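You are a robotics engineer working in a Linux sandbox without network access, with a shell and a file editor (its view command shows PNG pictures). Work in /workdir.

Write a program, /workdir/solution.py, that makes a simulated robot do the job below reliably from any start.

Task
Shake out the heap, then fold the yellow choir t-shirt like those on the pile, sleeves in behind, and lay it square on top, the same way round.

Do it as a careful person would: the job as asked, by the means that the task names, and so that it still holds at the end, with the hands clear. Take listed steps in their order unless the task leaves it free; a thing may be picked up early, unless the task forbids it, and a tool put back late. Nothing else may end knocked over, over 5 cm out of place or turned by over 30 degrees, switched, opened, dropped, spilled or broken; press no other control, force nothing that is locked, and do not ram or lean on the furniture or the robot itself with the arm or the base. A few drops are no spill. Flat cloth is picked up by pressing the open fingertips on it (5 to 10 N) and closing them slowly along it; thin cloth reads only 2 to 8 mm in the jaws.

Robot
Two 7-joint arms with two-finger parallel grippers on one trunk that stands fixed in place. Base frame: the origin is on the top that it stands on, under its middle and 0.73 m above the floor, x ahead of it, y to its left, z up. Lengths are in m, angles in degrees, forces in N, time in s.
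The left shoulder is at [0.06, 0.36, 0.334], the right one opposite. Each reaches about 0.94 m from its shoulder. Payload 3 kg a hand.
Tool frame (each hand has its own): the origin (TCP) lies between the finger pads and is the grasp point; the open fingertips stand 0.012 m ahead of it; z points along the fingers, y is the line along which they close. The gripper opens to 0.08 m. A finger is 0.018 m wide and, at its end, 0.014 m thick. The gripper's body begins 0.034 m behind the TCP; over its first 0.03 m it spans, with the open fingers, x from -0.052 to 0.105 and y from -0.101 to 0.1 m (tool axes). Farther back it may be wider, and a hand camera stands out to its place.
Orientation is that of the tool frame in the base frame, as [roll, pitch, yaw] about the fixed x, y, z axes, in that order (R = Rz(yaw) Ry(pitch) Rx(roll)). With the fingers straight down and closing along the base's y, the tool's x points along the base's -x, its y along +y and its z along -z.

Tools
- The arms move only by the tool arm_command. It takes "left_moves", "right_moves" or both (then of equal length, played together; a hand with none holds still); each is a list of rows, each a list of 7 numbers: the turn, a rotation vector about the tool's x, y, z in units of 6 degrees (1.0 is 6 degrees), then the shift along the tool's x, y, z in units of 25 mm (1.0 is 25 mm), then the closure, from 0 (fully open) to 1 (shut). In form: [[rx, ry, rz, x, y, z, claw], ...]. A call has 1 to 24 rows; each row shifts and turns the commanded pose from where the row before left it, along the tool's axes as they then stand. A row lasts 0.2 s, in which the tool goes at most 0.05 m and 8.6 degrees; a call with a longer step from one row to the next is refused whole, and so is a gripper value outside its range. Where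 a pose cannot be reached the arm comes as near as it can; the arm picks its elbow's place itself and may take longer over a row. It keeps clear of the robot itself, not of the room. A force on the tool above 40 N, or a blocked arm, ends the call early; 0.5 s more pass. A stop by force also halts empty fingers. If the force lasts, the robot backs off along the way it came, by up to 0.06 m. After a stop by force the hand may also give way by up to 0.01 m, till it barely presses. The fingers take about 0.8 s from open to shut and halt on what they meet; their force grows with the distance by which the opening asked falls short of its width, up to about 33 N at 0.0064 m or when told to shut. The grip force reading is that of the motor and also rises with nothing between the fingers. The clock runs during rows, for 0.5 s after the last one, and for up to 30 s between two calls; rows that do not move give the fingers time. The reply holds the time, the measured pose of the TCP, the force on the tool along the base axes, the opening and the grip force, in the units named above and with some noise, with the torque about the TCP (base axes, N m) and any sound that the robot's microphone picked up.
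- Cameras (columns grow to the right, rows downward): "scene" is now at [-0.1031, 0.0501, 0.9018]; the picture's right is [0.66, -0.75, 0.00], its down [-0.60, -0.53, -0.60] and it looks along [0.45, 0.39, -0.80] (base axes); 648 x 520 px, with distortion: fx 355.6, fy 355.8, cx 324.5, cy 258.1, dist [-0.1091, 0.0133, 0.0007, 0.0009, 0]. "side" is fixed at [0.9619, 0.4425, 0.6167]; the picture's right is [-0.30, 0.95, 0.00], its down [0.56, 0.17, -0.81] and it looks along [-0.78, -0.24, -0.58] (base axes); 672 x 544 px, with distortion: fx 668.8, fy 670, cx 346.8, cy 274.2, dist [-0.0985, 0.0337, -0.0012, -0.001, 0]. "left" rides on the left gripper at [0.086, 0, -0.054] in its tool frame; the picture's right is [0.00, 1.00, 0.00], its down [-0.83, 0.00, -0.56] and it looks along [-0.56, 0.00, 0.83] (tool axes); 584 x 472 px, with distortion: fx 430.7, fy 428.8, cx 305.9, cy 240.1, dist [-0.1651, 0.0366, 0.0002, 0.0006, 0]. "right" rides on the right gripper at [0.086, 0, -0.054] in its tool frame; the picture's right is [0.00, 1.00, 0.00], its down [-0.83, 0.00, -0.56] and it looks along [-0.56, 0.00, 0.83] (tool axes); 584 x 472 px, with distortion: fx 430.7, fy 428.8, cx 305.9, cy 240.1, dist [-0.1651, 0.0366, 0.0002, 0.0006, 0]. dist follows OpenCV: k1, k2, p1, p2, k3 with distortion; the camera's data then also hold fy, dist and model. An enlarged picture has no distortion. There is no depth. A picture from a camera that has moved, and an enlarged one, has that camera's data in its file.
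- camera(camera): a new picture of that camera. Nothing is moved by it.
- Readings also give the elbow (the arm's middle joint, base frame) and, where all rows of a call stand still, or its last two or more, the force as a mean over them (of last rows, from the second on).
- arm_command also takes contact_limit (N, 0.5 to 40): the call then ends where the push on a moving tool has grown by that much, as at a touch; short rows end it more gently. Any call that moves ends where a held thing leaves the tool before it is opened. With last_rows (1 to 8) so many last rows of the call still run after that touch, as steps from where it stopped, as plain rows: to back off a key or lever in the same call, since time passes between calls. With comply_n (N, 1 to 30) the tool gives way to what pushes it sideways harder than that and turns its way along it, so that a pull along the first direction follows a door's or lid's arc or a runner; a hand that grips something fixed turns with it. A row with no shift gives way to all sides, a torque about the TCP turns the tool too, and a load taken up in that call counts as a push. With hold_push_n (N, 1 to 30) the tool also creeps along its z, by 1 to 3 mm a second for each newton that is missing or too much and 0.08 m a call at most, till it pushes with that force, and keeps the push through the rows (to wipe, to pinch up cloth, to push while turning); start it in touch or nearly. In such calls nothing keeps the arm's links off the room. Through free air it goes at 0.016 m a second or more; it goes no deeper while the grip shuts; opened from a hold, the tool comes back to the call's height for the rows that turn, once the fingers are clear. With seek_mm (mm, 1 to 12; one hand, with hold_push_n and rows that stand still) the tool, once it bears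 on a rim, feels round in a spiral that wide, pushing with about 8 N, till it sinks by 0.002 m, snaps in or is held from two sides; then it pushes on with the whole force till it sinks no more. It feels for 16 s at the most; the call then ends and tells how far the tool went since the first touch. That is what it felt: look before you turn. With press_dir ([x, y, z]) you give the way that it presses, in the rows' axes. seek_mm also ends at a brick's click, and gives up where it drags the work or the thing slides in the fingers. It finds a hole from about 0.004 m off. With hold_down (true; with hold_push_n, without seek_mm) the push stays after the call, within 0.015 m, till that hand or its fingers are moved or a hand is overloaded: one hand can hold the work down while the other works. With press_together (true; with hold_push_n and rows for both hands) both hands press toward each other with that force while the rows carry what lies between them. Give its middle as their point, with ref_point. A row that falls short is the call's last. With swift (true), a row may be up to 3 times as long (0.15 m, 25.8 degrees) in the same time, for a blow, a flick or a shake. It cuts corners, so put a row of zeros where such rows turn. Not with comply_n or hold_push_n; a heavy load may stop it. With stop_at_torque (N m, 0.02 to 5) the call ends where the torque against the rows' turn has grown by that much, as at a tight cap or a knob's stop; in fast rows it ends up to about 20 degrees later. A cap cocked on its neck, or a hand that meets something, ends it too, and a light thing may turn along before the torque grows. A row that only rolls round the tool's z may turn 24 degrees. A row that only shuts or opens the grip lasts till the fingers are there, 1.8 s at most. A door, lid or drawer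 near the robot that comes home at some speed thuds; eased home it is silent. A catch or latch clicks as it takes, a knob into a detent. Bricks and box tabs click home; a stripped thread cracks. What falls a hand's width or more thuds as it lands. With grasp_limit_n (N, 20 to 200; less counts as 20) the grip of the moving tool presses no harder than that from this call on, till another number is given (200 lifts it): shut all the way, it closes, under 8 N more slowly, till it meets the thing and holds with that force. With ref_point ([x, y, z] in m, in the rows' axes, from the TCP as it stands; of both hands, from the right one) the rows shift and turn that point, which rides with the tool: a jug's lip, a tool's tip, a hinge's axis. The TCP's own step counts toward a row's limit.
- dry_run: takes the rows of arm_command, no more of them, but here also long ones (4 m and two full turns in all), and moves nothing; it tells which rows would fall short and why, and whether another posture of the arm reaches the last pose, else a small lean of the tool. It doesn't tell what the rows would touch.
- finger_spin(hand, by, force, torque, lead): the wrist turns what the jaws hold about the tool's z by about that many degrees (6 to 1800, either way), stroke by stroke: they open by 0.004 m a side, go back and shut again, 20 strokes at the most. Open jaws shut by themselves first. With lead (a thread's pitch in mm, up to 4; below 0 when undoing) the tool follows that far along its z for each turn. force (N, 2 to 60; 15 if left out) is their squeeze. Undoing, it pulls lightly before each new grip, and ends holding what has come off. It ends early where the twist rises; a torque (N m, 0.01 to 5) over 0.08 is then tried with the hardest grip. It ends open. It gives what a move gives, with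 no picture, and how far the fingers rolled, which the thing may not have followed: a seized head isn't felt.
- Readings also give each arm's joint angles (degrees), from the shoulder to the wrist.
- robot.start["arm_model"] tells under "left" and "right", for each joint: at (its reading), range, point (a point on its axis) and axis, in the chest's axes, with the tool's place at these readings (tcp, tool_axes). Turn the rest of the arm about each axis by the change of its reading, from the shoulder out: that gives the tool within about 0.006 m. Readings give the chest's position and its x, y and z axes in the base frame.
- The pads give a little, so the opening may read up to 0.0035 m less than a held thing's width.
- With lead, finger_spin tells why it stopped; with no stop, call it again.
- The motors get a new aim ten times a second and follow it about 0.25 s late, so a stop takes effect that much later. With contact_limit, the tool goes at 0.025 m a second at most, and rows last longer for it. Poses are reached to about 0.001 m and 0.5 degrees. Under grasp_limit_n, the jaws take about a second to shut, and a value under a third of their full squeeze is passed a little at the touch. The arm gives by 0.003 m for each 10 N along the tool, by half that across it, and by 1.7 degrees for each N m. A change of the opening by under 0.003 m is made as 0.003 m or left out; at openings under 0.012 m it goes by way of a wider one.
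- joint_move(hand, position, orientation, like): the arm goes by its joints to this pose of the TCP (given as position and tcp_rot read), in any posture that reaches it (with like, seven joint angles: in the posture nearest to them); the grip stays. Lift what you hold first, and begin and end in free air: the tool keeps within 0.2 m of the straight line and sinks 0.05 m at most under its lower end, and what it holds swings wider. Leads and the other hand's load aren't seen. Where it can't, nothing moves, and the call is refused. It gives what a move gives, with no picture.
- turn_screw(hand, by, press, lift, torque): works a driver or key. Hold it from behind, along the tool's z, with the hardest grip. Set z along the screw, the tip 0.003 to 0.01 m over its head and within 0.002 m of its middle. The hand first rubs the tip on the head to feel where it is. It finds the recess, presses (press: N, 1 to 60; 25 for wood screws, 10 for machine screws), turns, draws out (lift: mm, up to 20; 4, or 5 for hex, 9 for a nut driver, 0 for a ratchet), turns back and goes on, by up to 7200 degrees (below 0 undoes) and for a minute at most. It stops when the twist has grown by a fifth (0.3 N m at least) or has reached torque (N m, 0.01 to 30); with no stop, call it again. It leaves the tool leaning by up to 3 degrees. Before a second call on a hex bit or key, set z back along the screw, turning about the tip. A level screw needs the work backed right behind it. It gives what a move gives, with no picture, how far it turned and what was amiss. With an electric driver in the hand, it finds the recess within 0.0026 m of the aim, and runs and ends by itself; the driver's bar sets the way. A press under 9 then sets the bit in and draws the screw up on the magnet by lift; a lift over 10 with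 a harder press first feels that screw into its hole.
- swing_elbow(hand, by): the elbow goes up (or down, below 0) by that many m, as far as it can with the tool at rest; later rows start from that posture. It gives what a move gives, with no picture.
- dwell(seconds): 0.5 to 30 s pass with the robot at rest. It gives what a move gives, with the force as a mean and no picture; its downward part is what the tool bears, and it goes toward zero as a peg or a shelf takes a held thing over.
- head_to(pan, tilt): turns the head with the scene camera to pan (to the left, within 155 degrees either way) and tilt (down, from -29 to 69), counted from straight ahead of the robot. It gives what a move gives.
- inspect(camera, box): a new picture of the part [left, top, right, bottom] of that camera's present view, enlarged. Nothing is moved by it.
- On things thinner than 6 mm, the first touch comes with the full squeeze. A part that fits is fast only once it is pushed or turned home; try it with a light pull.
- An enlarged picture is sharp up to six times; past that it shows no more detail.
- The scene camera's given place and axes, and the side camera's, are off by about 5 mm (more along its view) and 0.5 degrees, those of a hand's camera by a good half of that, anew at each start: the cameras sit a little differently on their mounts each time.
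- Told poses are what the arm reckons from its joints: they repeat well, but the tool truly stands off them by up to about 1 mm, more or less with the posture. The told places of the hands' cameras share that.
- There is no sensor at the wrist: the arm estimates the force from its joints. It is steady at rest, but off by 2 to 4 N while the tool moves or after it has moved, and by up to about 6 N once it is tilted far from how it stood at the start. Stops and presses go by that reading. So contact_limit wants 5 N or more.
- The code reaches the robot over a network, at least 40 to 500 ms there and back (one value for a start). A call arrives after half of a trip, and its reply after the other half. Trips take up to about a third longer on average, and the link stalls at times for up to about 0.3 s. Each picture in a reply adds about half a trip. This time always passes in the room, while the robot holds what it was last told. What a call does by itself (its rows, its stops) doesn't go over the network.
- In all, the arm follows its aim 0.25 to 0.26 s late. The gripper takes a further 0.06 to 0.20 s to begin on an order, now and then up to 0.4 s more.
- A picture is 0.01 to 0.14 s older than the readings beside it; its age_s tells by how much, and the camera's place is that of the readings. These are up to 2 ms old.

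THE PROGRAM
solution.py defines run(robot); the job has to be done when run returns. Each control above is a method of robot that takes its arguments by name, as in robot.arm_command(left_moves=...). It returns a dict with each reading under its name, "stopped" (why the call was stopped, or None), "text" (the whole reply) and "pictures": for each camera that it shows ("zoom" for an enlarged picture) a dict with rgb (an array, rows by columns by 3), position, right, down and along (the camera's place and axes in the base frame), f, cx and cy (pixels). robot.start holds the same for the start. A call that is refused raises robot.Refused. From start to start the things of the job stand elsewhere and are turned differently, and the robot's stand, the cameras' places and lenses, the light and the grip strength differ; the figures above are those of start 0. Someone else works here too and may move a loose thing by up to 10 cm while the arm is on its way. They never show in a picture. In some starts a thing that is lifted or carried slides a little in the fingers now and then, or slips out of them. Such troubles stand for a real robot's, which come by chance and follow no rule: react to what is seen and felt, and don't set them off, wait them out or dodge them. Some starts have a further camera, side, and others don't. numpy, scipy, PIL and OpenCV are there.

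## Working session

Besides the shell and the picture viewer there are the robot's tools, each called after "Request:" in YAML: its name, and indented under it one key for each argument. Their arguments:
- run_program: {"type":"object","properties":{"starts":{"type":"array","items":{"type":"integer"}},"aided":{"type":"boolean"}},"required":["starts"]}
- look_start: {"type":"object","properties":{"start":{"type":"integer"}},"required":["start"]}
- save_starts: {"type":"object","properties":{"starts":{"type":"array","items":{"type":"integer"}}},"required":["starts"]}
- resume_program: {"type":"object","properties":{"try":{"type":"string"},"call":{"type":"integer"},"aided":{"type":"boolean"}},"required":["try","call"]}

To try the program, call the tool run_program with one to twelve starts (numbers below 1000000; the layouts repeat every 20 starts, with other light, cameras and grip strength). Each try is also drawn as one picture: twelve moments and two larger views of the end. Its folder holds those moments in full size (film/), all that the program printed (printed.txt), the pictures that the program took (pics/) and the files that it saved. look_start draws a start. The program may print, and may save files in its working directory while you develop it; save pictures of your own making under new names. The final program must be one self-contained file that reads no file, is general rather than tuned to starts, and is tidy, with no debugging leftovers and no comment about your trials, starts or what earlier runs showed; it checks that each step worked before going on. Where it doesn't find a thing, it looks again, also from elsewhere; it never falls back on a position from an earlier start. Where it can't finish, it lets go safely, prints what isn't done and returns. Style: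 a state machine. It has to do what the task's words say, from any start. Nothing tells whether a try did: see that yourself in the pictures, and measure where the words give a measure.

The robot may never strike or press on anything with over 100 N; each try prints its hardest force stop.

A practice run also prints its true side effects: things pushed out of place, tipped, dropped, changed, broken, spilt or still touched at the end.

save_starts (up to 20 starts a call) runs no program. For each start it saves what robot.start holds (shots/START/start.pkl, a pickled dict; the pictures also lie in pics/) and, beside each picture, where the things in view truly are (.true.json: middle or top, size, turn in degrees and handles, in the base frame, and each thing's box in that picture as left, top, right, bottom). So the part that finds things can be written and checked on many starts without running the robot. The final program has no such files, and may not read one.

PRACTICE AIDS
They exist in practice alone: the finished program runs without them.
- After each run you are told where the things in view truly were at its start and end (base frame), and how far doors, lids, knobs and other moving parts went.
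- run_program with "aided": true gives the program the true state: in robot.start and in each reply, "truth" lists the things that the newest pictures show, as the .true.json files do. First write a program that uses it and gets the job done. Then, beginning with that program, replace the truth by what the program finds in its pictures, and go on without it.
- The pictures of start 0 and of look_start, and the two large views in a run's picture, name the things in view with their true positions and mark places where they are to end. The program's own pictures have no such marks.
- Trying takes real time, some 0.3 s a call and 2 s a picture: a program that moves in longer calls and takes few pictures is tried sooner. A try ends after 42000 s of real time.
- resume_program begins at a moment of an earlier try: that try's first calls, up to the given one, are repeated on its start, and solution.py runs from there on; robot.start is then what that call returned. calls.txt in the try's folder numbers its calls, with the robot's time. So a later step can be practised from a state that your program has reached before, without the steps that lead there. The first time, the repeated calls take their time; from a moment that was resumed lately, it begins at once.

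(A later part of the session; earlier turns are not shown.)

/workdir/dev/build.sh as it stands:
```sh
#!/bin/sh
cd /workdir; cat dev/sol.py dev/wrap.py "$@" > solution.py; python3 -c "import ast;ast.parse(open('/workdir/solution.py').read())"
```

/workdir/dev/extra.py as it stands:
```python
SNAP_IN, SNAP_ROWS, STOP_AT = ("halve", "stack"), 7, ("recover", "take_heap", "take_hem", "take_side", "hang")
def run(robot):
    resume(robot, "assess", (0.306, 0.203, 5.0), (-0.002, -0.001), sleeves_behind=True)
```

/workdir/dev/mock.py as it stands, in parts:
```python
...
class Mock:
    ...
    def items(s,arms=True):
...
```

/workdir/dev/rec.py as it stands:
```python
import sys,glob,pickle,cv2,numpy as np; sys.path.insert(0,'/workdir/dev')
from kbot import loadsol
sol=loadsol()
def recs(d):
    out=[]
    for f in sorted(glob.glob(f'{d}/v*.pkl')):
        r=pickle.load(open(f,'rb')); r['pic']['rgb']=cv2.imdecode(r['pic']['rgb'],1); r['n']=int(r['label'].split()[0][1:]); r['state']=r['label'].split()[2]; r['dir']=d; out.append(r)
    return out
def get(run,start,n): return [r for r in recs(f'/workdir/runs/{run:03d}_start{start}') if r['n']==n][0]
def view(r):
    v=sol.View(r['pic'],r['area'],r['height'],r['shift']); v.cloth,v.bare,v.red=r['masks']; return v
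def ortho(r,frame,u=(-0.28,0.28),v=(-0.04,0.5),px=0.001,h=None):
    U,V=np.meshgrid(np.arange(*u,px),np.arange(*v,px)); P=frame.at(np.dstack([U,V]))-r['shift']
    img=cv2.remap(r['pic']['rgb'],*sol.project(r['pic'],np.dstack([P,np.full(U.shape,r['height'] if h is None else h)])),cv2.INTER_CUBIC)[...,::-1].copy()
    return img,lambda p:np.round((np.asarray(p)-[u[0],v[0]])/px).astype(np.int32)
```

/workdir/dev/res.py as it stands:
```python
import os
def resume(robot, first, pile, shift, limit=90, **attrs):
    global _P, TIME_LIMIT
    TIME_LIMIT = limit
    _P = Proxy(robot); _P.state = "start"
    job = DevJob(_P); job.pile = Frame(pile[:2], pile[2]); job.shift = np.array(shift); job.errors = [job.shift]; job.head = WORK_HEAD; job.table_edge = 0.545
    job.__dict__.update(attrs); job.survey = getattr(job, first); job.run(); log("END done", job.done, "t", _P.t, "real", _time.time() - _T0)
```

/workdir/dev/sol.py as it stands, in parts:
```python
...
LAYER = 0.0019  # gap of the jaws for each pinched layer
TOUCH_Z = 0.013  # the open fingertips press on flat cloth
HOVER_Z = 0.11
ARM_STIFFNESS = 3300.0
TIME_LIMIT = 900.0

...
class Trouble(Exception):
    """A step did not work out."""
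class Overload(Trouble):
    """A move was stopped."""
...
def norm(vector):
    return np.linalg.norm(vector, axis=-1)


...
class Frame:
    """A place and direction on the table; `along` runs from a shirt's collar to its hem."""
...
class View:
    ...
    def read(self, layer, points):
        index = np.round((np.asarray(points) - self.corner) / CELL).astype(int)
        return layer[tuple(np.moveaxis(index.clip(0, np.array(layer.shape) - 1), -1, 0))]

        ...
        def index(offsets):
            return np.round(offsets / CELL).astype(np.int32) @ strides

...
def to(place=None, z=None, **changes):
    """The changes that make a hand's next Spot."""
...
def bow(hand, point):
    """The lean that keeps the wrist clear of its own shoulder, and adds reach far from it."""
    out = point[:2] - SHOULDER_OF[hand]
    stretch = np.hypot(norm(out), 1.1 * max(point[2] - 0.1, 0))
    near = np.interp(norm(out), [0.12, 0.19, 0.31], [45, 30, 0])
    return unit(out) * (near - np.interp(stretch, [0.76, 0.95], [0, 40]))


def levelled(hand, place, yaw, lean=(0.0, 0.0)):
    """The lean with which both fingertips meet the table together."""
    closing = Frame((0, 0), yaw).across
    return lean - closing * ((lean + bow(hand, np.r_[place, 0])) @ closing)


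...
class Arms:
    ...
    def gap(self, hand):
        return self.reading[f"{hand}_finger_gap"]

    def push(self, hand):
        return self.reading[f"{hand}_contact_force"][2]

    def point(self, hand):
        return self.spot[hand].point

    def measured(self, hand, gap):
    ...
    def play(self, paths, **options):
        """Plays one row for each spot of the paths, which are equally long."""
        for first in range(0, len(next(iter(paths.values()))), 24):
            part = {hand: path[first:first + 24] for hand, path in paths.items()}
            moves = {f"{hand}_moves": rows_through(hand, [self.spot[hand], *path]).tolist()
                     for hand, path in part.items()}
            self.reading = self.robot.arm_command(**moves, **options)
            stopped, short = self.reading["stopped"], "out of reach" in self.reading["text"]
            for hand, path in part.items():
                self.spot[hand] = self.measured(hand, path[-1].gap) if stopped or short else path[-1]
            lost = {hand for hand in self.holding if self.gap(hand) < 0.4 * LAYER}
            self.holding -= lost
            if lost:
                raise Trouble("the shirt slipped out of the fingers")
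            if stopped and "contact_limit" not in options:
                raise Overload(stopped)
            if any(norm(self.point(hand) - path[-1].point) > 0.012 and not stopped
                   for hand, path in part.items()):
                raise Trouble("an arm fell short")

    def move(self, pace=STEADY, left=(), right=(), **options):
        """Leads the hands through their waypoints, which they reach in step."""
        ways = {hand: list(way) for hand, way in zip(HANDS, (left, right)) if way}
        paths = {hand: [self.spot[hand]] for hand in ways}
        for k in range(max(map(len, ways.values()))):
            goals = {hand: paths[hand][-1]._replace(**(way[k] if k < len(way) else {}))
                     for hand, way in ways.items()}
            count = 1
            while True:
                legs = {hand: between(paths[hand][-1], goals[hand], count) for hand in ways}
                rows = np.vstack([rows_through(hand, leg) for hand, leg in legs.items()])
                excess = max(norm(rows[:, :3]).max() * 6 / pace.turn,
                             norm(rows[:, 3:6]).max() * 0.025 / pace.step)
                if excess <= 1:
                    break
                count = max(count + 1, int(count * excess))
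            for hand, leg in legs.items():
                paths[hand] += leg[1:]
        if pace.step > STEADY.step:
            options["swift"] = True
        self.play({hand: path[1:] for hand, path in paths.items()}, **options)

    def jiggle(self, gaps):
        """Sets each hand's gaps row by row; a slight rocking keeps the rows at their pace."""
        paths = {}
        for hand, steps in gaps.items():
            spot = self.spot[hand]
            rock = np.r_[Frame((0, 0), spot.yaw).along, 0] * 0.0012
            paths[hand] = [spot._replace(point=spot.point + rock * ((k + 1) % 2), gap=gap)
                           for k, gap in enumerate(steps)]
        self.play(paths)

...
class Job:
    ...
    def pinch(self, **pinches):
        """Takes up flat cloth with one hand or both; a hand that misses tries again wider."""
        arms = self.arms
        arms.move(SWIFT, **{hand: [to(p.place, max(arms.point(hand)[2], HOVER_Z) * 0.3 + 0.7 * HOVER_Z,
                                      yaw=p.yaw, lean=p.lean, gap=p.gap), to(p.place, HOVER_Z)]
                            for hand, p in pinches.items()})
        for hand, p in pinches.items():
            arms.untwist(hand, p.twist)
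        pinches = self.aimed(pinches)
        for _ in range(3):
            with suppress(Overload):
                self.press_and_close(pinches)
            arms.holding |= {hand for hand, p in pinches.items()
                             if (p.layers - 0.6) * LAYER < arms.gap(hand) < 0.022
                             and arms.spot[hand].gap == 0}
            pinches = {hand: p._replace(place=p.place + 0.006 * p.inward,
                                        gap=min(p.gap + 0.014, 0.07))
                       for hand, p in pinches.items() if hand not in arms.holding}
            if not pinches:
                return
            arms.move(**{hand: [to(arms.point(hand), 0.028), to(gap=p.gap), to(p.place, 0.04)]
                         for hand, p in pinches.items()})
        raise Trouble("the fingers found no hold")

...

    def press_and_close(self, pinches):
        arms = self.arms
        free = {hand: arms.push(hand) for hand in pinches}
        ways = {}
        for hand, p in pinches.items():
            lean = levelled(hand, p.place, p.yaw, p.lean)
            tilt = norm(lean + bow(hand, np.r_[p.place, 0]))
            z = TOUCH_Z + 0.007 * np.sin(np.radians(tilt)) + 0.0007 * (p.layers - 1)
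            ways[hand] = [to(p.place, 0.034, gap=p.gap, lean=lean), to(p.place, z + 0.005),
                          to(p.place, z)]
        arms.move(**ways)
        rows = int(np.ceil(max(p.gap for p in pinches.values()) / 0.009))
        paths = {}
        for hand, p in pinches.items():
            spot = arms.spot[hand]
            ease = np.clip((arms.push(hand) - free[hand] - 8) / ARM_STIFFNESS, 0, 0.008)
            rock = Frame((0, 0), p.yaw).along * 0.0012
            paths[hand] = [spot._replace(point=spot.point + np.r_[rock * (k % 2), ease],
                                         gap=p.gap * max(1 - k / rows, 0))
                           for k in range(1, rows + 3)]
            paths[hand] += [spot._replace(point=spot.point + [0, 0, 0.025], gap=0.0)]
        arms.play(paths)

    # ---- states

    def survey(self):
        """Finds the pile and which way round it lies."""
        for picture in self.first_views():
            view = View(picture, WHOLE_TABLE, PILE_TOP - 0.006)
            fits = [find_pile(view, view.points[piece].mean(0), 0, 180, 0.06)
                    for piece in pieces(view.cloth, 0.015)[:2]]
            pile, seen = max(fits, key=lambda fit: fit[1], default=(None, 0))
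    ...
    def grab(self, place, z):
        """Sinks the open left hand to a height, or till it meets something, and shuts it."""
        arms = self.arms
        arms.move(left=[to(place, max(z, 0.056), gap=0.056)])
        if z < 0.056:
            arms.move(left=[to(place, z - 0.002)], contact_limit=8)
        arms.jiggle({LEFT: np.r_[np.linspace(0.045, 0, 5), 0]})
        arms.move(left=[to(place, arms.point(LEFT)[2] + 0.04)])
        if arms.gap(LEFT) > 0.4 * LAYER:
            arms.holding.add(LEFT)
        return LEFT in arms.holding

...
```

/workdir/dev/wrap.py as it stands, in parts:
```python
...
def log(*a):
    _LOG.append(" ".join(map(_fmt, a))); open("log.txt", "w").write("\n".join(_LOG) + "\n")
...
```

```bash
cd /workdir/dev; python3 - <<'E'
s=open('sol.py').read()
a=s.index("            stopped, short = self.reading"); b=s.index("    def move(self")
s=s[:a]+'''            stopped = self.reading["stopped"]
            for hand, path in part.items():
                self.spot[hand] = self.measured(hand, path[-1].gap)
            lost = {hand for hand in self.holding if self.gap(hand) < 0.4 * LAYER}
            self.holding -= lost
            if lost:
                raise Trouble("the shirt slipped out of the fingers")
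            if stopped and "contact_limit" not in options:
                raise Overload(stopped)
            if not stopped and any(norm(self.point(hand) - path[-1].point) > 0.02
                                   for hand, path in part.items()):
                raise Trouble("an arm fell short")

'''+s[b:]
s=s.replace('''    def jiggle(self, gaps):''','''    def jiggle(self, gaps, **options):''').replace('''                           for k, gap in enumerate(steps)]
        self.play(paths)''','''                           for k, gap in enumerate(steps)]
        self.play(paths, **options)''')
s=s.replace('''            with suppress(Overload):
                self.press_and_close(pinches)
            arms.holding |= {hand for hand, p in pinches.items()
                             if (p.layers - 0.6) * LAYER < arms.gap(hand) < 0.022
                             and arms.spot[hand].gap == 0}
''','''            with suppress(Overload):
                self.press_and_close(pinches)
                arms.holding |= {hand for hand, p in pinches.items()
                                 if arms.gap(hand) > (p.layers - 0.6) * LAYER}
''')
a=s.index("    def press_and_close"); b=s.index("    # ---- states")
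s=s[:a]+'''    def press_and_close(self, pinches):
        ways = {}
        for hand, p in pinches.items():
            lean = levelled(hand, p.place, p.yaw, p.lean)
            tilt = norm(lean + bow(hand, np.r_[p.place, 0]))
            z = TOUCH_Z + 0.007 * np.sin(np.radians(tilt)) + 0.001 * (p.layers - 1)
            ways[hand] = [to(p.place, 0.036, gap=p.gap, lean=lean), to(p.place, z + 0.004),
                          to(p.place, z)]
        self.arms.move(**ways)
        rows = int(np.ceil(max(p.gap for p in pinches.values()) / 0.009))
        shares = np.r_[1, 1, np.linspace(1, 0, rows + 1), 0, 0]
        self.arms.jiggle({hand: p.gap * shares for hand, p in pinches.items()}, hold_push_n=7)

'''+s[b:]
s=s.replace("TOUCH_Z = 0.013  # the open fingertips press on flat cloth","TOUCH_Z = 0.017  # the open fingertips are about to touch flat cloth").replace("ARM_STIFFNESS = 3300.0\n","")
s=s.replace("to(place, z - 0.002)], contact_limit=8","to(place, z - 0.005)], contact_limit=8")
s=s.replace('''    def push(self, hand):
        return self.reading[f"{hand}_contact_force"][2]

''','')
s=s.replace('''            if not pinches:
                return
            arms.move(**{hand: [to(arms.point(hand), 0.028), to(gap=p.gap), to(p.place, 0.04)]''','''            if not pinches:
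                return
            arms.move(**{hand: [to(arms.point(hand), 0.03), to(gap=p.gap), to(p.place, 0.04)]''')
open('sol.py','w').write(s)
E
sed -n '/def arm_command/,/def joint_move/p' mock.py | cut -c1-230; python3 keval.py "range(4)" | tail -4; ./build.sh dev/res.py dev/extra.py
```

```text
    def arm_command(s,left_moves=None,right_moves=None,swift=False,contact_limit=None,hold_push_n=None,**kw):
        k=3 if swift else 1; M={h:r for h,r in (('left',left_moves),('right',right_moves)) if r}; n=len(next(iter(M.values()))); text=''
        assert all(len(r)==n for r in M.values()) and 1<=n<=24
        for rows in M.values():
            for r in rows: assert (np.linalg.norm(r[:3])*6<=8.6*k+1e-6 or np.linalg.norm(r[:2])<1e-6 and abs(r[2])<=4) and np.linalg.norm(r[3:6])*0.025<=0.05*k+1e-6 and 0<=r[6]<=1,r
        s.idle(0.1); sm={h:list(v) for h,v in s.cmd.items()}; stopped=None; g0=dict(s.gap); w0=dict(s.want)
        def follow(goal):
            for h in sm:
                sm[h]=[sm[h][0]+(goal[h][0]-sm[h][0])*0.22,sm[h][1]@Rot.from_rotvec(Rot.from_matrix(sm[h][1].T@goal[h][1]).as_rotvec()*0.22).as_matrix()]
            s.tick(sm)
        for j in range(n):
            old={h:list(v) for h,v in s.cmd.items()}; q0={h:a.q.copy() for h,a in s.arm.items()}
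            for h,rows in M.items():
                r=np.array(rows[j]); p,R=s.cmd[h]; s.cmd[h]=[p+R@r[3:6]*0.025,R@Rot.from_rotvec(np.radians(r[:3]*6)).as_matrix()]; s.want[h]=0.08*(1-r[6])
                if hold_push_n: s.cmd[h][0][2]=s.support(p)+0.013
                if s.useik:
                    a=s.arm[h]; a.q,e,er,P=a.ik(*s.cmd[h])
                    if e>0.004 or er>2: s.say('reach',h,s.cmd[h][0].round(3),round(e,3),round(er,1),np.degrees(a.q).round(0))
            if s.useik: s.vet()
            m=int(10*max(1,max(np.degrees(abs(a.q-q0[h])).max() for h,a in s.arm.items())/(30 if swift else 14)))
            for u in range(1,m+1):
                follow({h:[old[h][0]+(s.cmd[h][0]-old[h][0])*u/m,old[h][1]@Rot.from_rotvec(Rot.from_matrix(old[h][1].T@s.cmd[h][1]).as_rotvec()*u/m).as_matrix()] for h in old})
                if contact_limit and max(s.F.values())>contact_limit*0.5: stopped='contact'; break
            if max(s.F.values())>40: s.say('force',s.F)
            if any(g0[h]>0.001 and s.gap[h]<0.0005 and s.want[h]<0.001 and g0[h]<0.012 and w0[h]<0.001 for h in s.arm): stopped='the held thing left the tool'
            if stopped: s.cmd={h:list(v) for h,v in sm.items()}; break
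        for _ in range(25): follow(s.cmd)
        s.idle(0.1); return s.rep(stopped,text)
    def joint_move(s,hand,position,orientation,like):
halve     meet   16@3 (5,6) own   68@0  wall   82@0  shelf   95@0  err    0@0  rate   29@3  l3  -11@0  r3  -44@0  jm 4
fold      meet   24@2 (5,6) own  101@0  wall   87@0  shelf  184@0  err    0@0  rate   24@0  l3   24@1  r3  -50@0  jm 14
stack     meet   22@2 (5,6) own   98@0  wall   83@3  shelf  106@0  err    0@0  rate   30@3  l3   25@3  r3   39@2  jm 0
park3     meet   25@1 (8,9) own  193@0  wall  133@1  shelf  208@3  err    0@0  rate    0@0  l3    0@0  r3    0@0  jm 16
```

Request:
resume_program:
  try: "013_start0"
  call: 63
  aided: true

```text
start 0: the program ran to its end; ended at 201 s after 50 calls; force stops 0; side effects: none; picture: runs/015_start0/film.png
truly, at the start (base frame, m): yellow choir t-shirt middle [0.422, 0.481, 0.03], its own corners (two of the hem, then the upper outer ends) [[0.432, 0.512, 0.002], [0.444, 0.454, 0.002], [0.433, 0.37, 0.001], [0.373, 0.517, 0.001]], the middle of its top edge [0.415, 0.463, 0.052], 20% lying open; folded choir t-shirt middle [0.306, 0.203, 0.037], turned 95.0 degrees; folded choir t-shirt middle [0.303, 0.199, 0.016], turned 93.0 degrees; shirt board middle [0.307, 0.202, 0.003], turned 94.0 degrees
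truly, at the end (base frame, m): yellow choir t-shirt middle [0.316, 0.202, 0.064], its own corners (two of the hem, then the upper outer ends) [[0.224, 0.208, 0.056], [0.254, 0.186, 0.051], [0.283, 0.159, 0.049], [0.308, 0.214, 0.061]], the middle of its top edge [0.203, 0.189, 0.05], 24% lying open; folded choir t-shirt middle [0.305, 0.204, 0.037], turned 95.0 degrees; folded choir t-shirt middle [0.303, 0.199, 0.016], turned 93.0 degrees; shirt board middle [0.307, 0.202, 0.003], turned 94.0 degrees
Done: the shirt lies folded on the pile.
```

```bash
cd /workdir; cat > dev/lg.sh <<'E'
#!/bin/sh
grep -v "    truth" "$1/log.txt" | sed -E 's/ e-?[0-9.]+,-?[0-9.]+//g; s/ truth \[\[.*//' | cut -c1-${2:-200}
E
chmod +x dev/lg.sh; dev/lg.sh runs/015_start0; cat > dev/snaps.py <<'E'
import sys,glob,cv2,numpy as np,os
K={x.split('=')[0]:eval(x.split('=')[1]) for x in sys.argv[1:] if '=' in x}; F=[f for d in sys.argv[1:] if '=' not in d for f in sorted(glob.glob(d+'/s[0-9]*.jpg'))][K.get('first',0):K.get('last',99)]
cols=K.get('cols',4); w=1860//cols; T=[]
for f in F:
    im=cv2.imread(f); b=K.get('box'); im=im[b[1]:b[3],b[0]:b[2]] if b else im; im=cv2.resize(im,(w,int(w*K.get('asp',0.8)))); cv2.putText(im,os.path.basename(f)[:-4],(3,14),0,0.5,(0,255,255)); T.append(im)
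T+=[T[0]*0]*(-len(T)%cols); cv2.imwrite('/workdir/dev/v2.png',np.vstack([np.hstack(T[k:k+cols]) for k in range(0,len(T),cols)]))
E
python3 dev/snaps.py runs/015_start0
```

```text
== assess after #0 t=119.2 holding=[]
    look True area 0.138 edge 0.54 shift [-0.002, -0.001]
    fit [0.299, 0.039] -74.5 match 0.668
    print_up True red 237 right at [-0.041, 0.6]
    seen (-0.1, 0.1, -0.01, 0.06) 1.0
    seen (-0.1, 0.1, 0.4, 0.5) 1.0
== halve after #1 t=119.2 holding=[]
    pinch left [0.506, -0.144] yaw -164.5
    pinch right [0.214, -0.225] yaw 15.5
  #2 t=122.7 r=11 a | l6 [0.503, -0.144, 0.11] F[0.9, 0.0, 0.2] g35.1 q3=5 | r6 [0.214, -0.226, 0.11] F[-1.0, 0.1, 1.0] g35.1 q3=38
  #3 t=124.6 r=16 j | r0 [0.213, -0.226, 0.11] F[0.9, 0.7, 1.3] g35.1 q3=2
    offset [-0.004, -0.004] agree 0.958
    offset [0.0, 0.0] agree 0.999
  #6 t=127.5 r=37 a | l4 [0.507, -0.145, 0.019] F[1.0, -1.7, 0.7] g34.0 q3=6 | r4 [0.214, -0.225, 0.02] F[-0.3, -1.3, 1.6] g34.0 q3=1
  #7 t=130.0 r=82 a | l9 [0.505, -0.145, 0.016] F[1.4, 0.6, 6.5] g2.7 q3=6 | r9 [0.213, -0.225, 0.017] F[-0.2, 2.4, 4.2] g4.6 q3=2
  #8 t=132.9 r=125 a | l7 [0.495, -0.128, 0.246] F[1.9, -0.5, 0.1] g2.7 q3=6 | r7 [0.218, -0.24, 0.249] F[0.1, 0.3, 0.4] g4.6 q3=-0
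  #10 t=136.1 r=172 a | l7 [0.381, -0.013, 0.251] F[1.0, -1.0, 1.0] g2.7 q3=3 | r7 [0.256, -0.283, 0.25] F[-2.0, 0.4, 0.9] g4.3 q3=-19
  #12 t=138.6 r=211 a | l7 [0.34, 0.046, 0.172] F[0.0, -0.1, 0.6] g2.7 q3=6 | r7 [0.34, -0.256, 0.172] F[-0.8, 1.2, 0.1] g4.3 q3=-28
  #14 t=140.8 r=255 a | l5 [0.491, 0.045, 0.028] F[-1.3, 0.2, 0.1] g2.7 q3=1 | r5 [0.491, -0.256, 0.029] F[-1.2, 0.7, 0.4] g4.3 q3=-18
  #16 t=142.3 r=288 a | l2 [0.491, 0.045, 0.028] F[0.9, -1.0, 0.5] g34.8 q3=1 | r2 [0.491, -0.256, 0.029] F[-0.4, 1.5, -0.1] g35.4 q3=-18
== take_fold after #16 t=142.3 holding=[]
  #17 t=143.5 r=305 a | l2 [0.49, 0.046, 0.169] F[1.3, -0.3, -0.4] g34.8 q3=3 | r2 [0.491, -0.257, 0.169] F[-0.8, 1.3, 1.4] g35.4 q3=-38
  #18 t=145.4 r=311 j | l0 [0.44, 0.27, 0.28] F[1.7, 0.9, -0.4] g34.8 q3=-12
  #19 t=148.1 r=318 j | r0 [0.42, -0.55, 0.25] F[-0.8, 2.0, -0.7] g35.4 q3=-22
  #20 t=150.1 r=323 j | l0 [0.346, 0.153, 0.3] F[0.3, 0.1, 0.7] g34.8 q3=27
    fit [0.303, 0.201] 6.0 match 0.973
    look True area 0.08 edge 0.536 shift [-0.002, -0.001]
    fit [0.266, -0.103] 0.0 match 1.0
    seen (-0.08, 0.08, -0.01, 0.03) 1.0
    pinch left [0.489, -0.177] yaw -180.0
    pinch right [0.31, -0.177] yaw 180.0
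  #23 t=153.5 r=333 a | l6 [0.489, -0.178, 0.111] F[-0.9, -0.6, 0.5] g46.7 q3=32 | r6 [0.312, -0.177, 0.109] F[0.0, 1.6, 0.7] g47.0 q3=-6
  #24 t=154.9 r=338 j | l0 [0.488, -0.178, 0.111] F[0.6, 0.7, 1.3] g46.7 q3=20
    offset [-0.004, 0.002] agree 0.996
    offset [0.004, -0.002] agree 0.995
  #27 t=157.8 r=369 a | l4 [0.489, -0.176, 0.022] F[0.7, 0.6, 1.3] g45.6 q3=19 | r4 [0.31, -0.176, 0.02] F[0.8, 1.2, 1.5] g45.1 q3=3
  #28 t=160.8 r=430 a | l11 [0.486, -0.178, 0.017] F[0.8, -0.1, 6.7] g4.3 q3=19 | r11 [0.309, -0.175, 0.017] F[-0.9, 0.1, 5.5] g7.0 q3=3
  #29 t=166.9 r=567 a | l3 [0.488, -0.175, 0.037] F[0.7, -1.1, 0.3] g60.2 q3=20
  #30 t=168.2 r=597 a | l3 [0.489, -0.177, 0.021] F[0.0, 1.4, 1.1] g60.2 q3=20
  #31 t=171.3 r=667 a | l12 [0.486, -0.178, 0.017] F[1.4, 0.4, 7.0] g6.2 q3=20
== stack after #31 t=171.3 holding=['left', 'right']
  #32 t=173.2 r=706 a | l5 [0.486, -0.178, 0.226] F[1.0, -0.3, 1.7] g5.4 q3=24 | r5 [0.308, -0.176, 0.227] F[0.5, 0.0, -1.0] g6.7 q3=-6
  #34 t=175.2 r=739 a | l4 [0.486, -0.177, 0.4] F[1.6, 0.9, -0.6] g5.4 q3=26 | r4 [0.309, -0.176, 0.4] F[-1.8, 1.0, -1.1] g6.7 q3=-4
  #36 t=178.4 r=807 a | l7 [0.418, 0.111, 0.407] F[0.5, -0.3, 2.8] g5.4 q3=16 | r7 [0.24, 0.094, 0.406] F[-1.4, -0.2, 0.6] g6.5 q3=3
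  #38 t=181.7 r=881 a | l7 [0.408, 0.209, 0.286] F[1.6, 0.7, 1.5] g5.4 q3=11 | r7 [0.231, 0.19, 0.286] F[-1.5, 0.5, 2.6] g6.5 q3=3
  #40 t=184.9 r=952 a | l7 [0.405, 0.241, 0.151] F[0.9, 0.3, 1.5] g5.4 q3=9 | r7 [0.226, 0.221, 0.151] F[-0.3, 1.5, 2.3] g6.5 q3=14
  #42 t=187.1 r=1005 a | l5 [0.414, 0.152, 0.073] F[-1.0, 1.3, 0.5] g5.4 q3=13 | r5 [0.237, 0.134, 0.073] F[-1.7, 1.6, 2.2] g6.5 q3=-29
  #44 t=188.6 r=1050 a | l2 [0.413, 0.152, 0.073] F[-0.4, 0.6, -0.3] g35.4 q3=13 | r2 [0.237, 0.134, 0.073] F[-0.8, 0.6, 2.0] g34.6 q3=-28
  #45 t=189.7 r=1079 a | l2 [0.418, 0.128, 0.147] F[0.9, -0.7, 0.8] g35.4 q3=15 | r2 [0.24, 0.109, 0.148] F[-1.6, 2.4, 0.3] g34.6 q3=-30
== check after #45 t=189.7 holding=[]
  #46 t=192.6 r=1094 j | l0 [0.44, 0.27, 0.28] F[2.7, -0.6, 0.5] g35.4 q3=-12
  #47 t=196.8 r=1105 j | r0 [0.42, -0.55, 0.25] F[0.1, 0.7, 1.0] g34.6 q3=-23
  #48 t=198.8 r=1111 j | l0 [0.343, 0.152, 0.3] F[0.8, -0.6, 1.1] g35.4 q3=27
  #50 t=201.3 r=1121 j | l0 [0.44, 0.271, 0.28] F[0.8, -0.2, -0.9] g35.4 q3=-12
END done True t 201.3 real 1120.827
```

View /workdir/runs/015_start0/film.png

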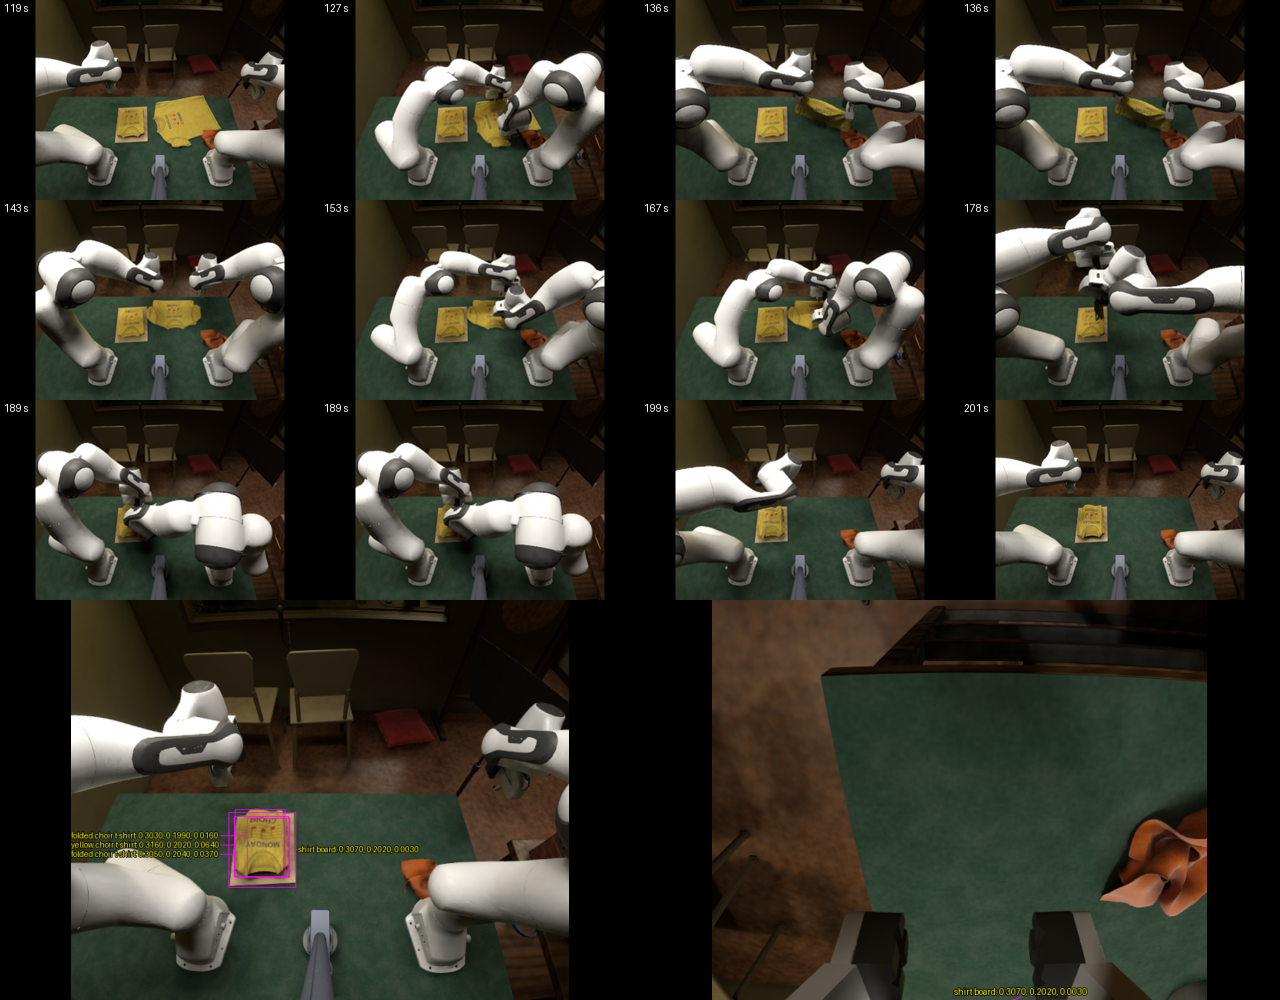

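View /workdir/dev/v2.png

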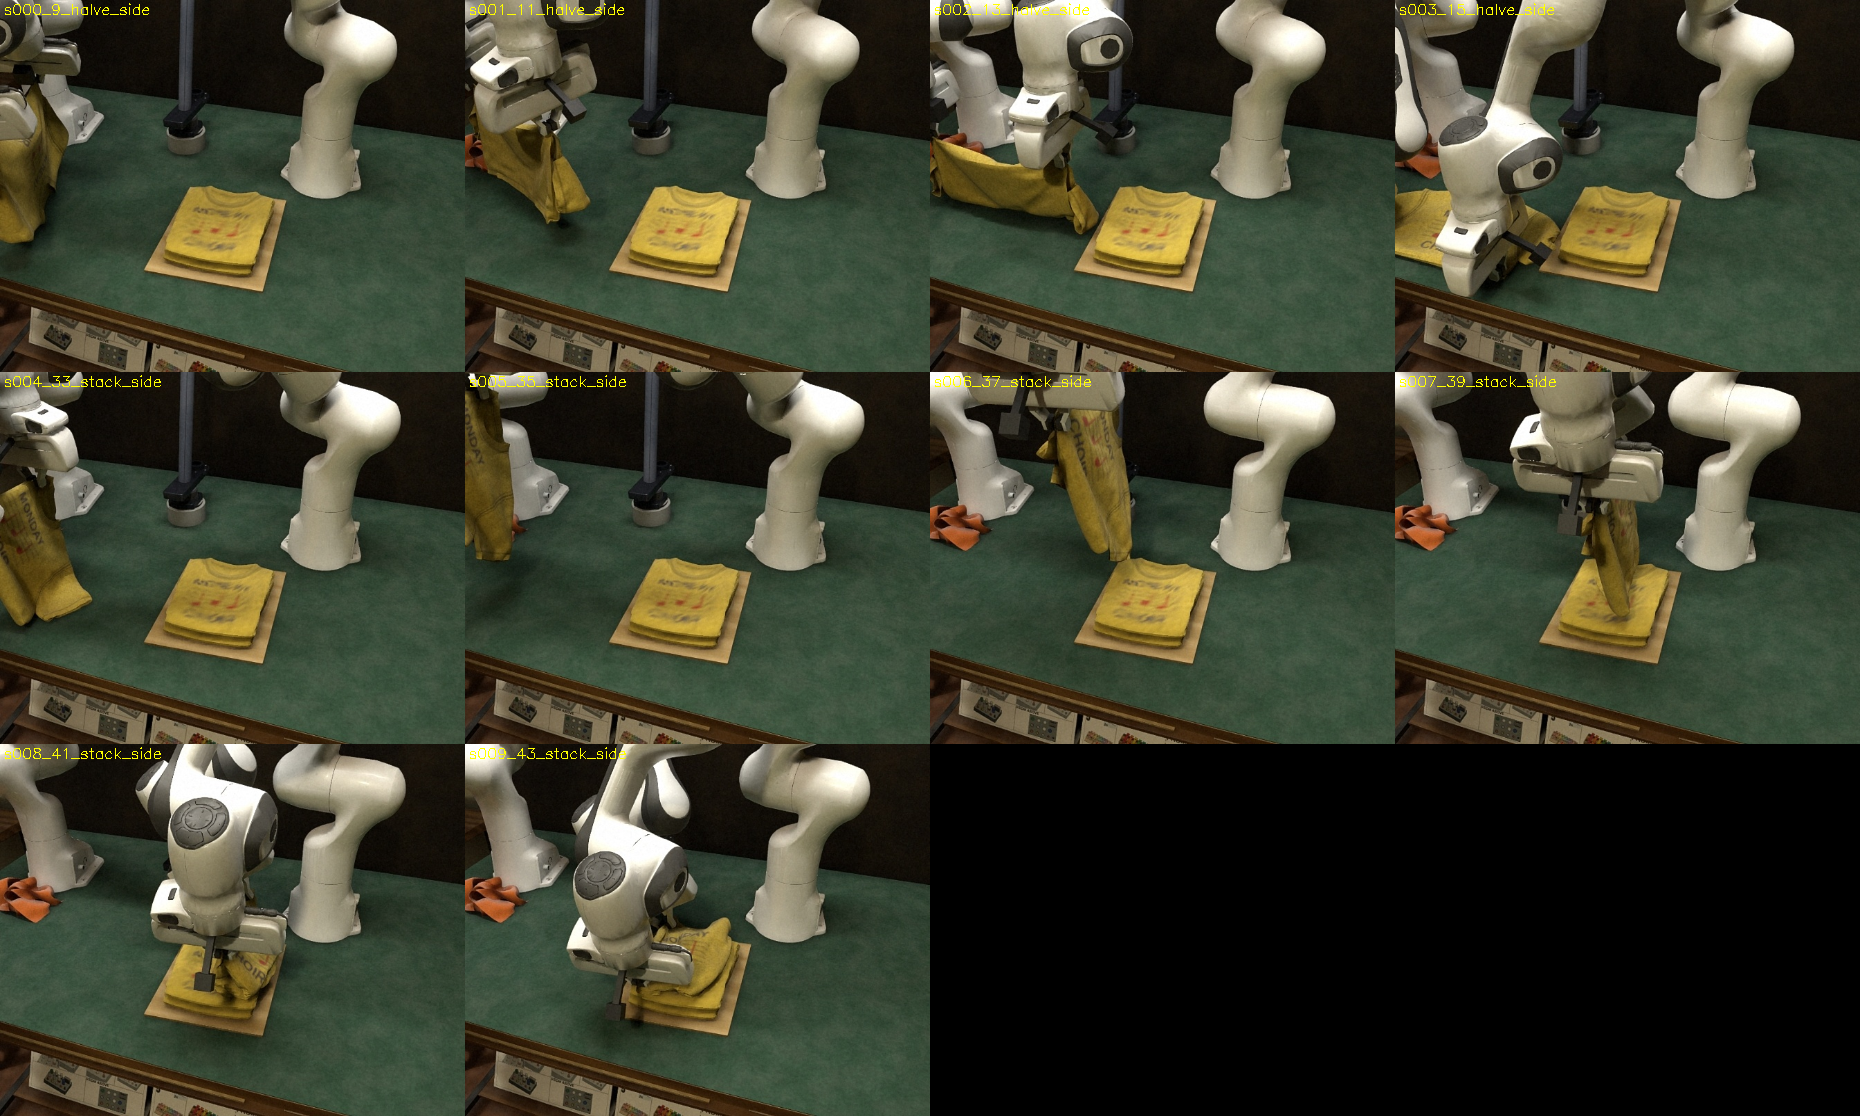

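```bash
cd /workdir/dev; ls ../runs/015_start0/pics ../runs/015_start0/film; cat ../runs/015_start0/pics/*left.true.json 2>/dev/null | tail -60 | tr -d ' \n' | cut -c1-1800; echo; python3 - <<'E'
from rec import *
R=recs('/workdir/runs/015_start0'); print([(r['n'],r['state']) for r in R])
pile=sol.Frame((0.303,0.201),6); T=[]
for n,f,h in ((21,pile,0.045),(22,sol.Frame((0.38,-0.103),0),0.007),(49,pile,0.06)):
    r=[r for r in R if r['n']==n][0]; w=0.16 if n!=22 else 0.27; im,px=ortho(r,f,(-w,w),(-w,w),w/310,h)
    if n!=22: cv2.rectangle(im,tuple(px(-sol.PILE_HALF).tolist()),tuple(px(sol.PILE_HALF).tolist()),(255,255,0))
    T.append(im[:620,:620])
raw=[r for r in R if r['n']==49][0]['pic']['rgb'][...,::-1]
cv2.imwrite('v.png',np.vstack([np.hstack(T),np.hstack([cv2.resize(raw,(930,752)),cv2.resize(cv2.imread(sorted(glob.glob('/workdir/runs/015_start0/s0*'))[-1])[170:400,200:484],(930,752))])]))
E
```

```text
../runs/015_start0/film:
00_119s.png
01_127s.png
02_136s.png
03_136s.png
04_143s.png
05_153s.png
06_167s.png
07_178s.png
08_189s.png
09_189s.png
10_199s.png
11_201s.png

../runs/015_start0/pics:
082_zoom.json
082_zoom.png
083_zoom.json
083_zoom.png
086_left.json
086_left.png
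087_right.json
087_right.png
092_side.json
092_side.png
095_side.json
095_side.png
097_side.json
097_side.png
099_side.json
099_side.png
106_left.json
106_left.png
107_zoom.json
107_zoom.png
111_left.json
111_left.png
112_right.json
112_right.png
120_side.json
120_side.png
122_side.json
122_side.png
125_side.json
125_side.png
127_side.json
127_side.png
129_side.json
129_side.png
131_side.json
131_side.png
139_left.json
139_left.png

[(1, 'assess'), (4, 'halve'), (5, 'halve'), (21, 'take_fold'), (22, 'take_fold'), (25, 'take_fold'), (26, 'take_fold'), (49, 'check')]
```

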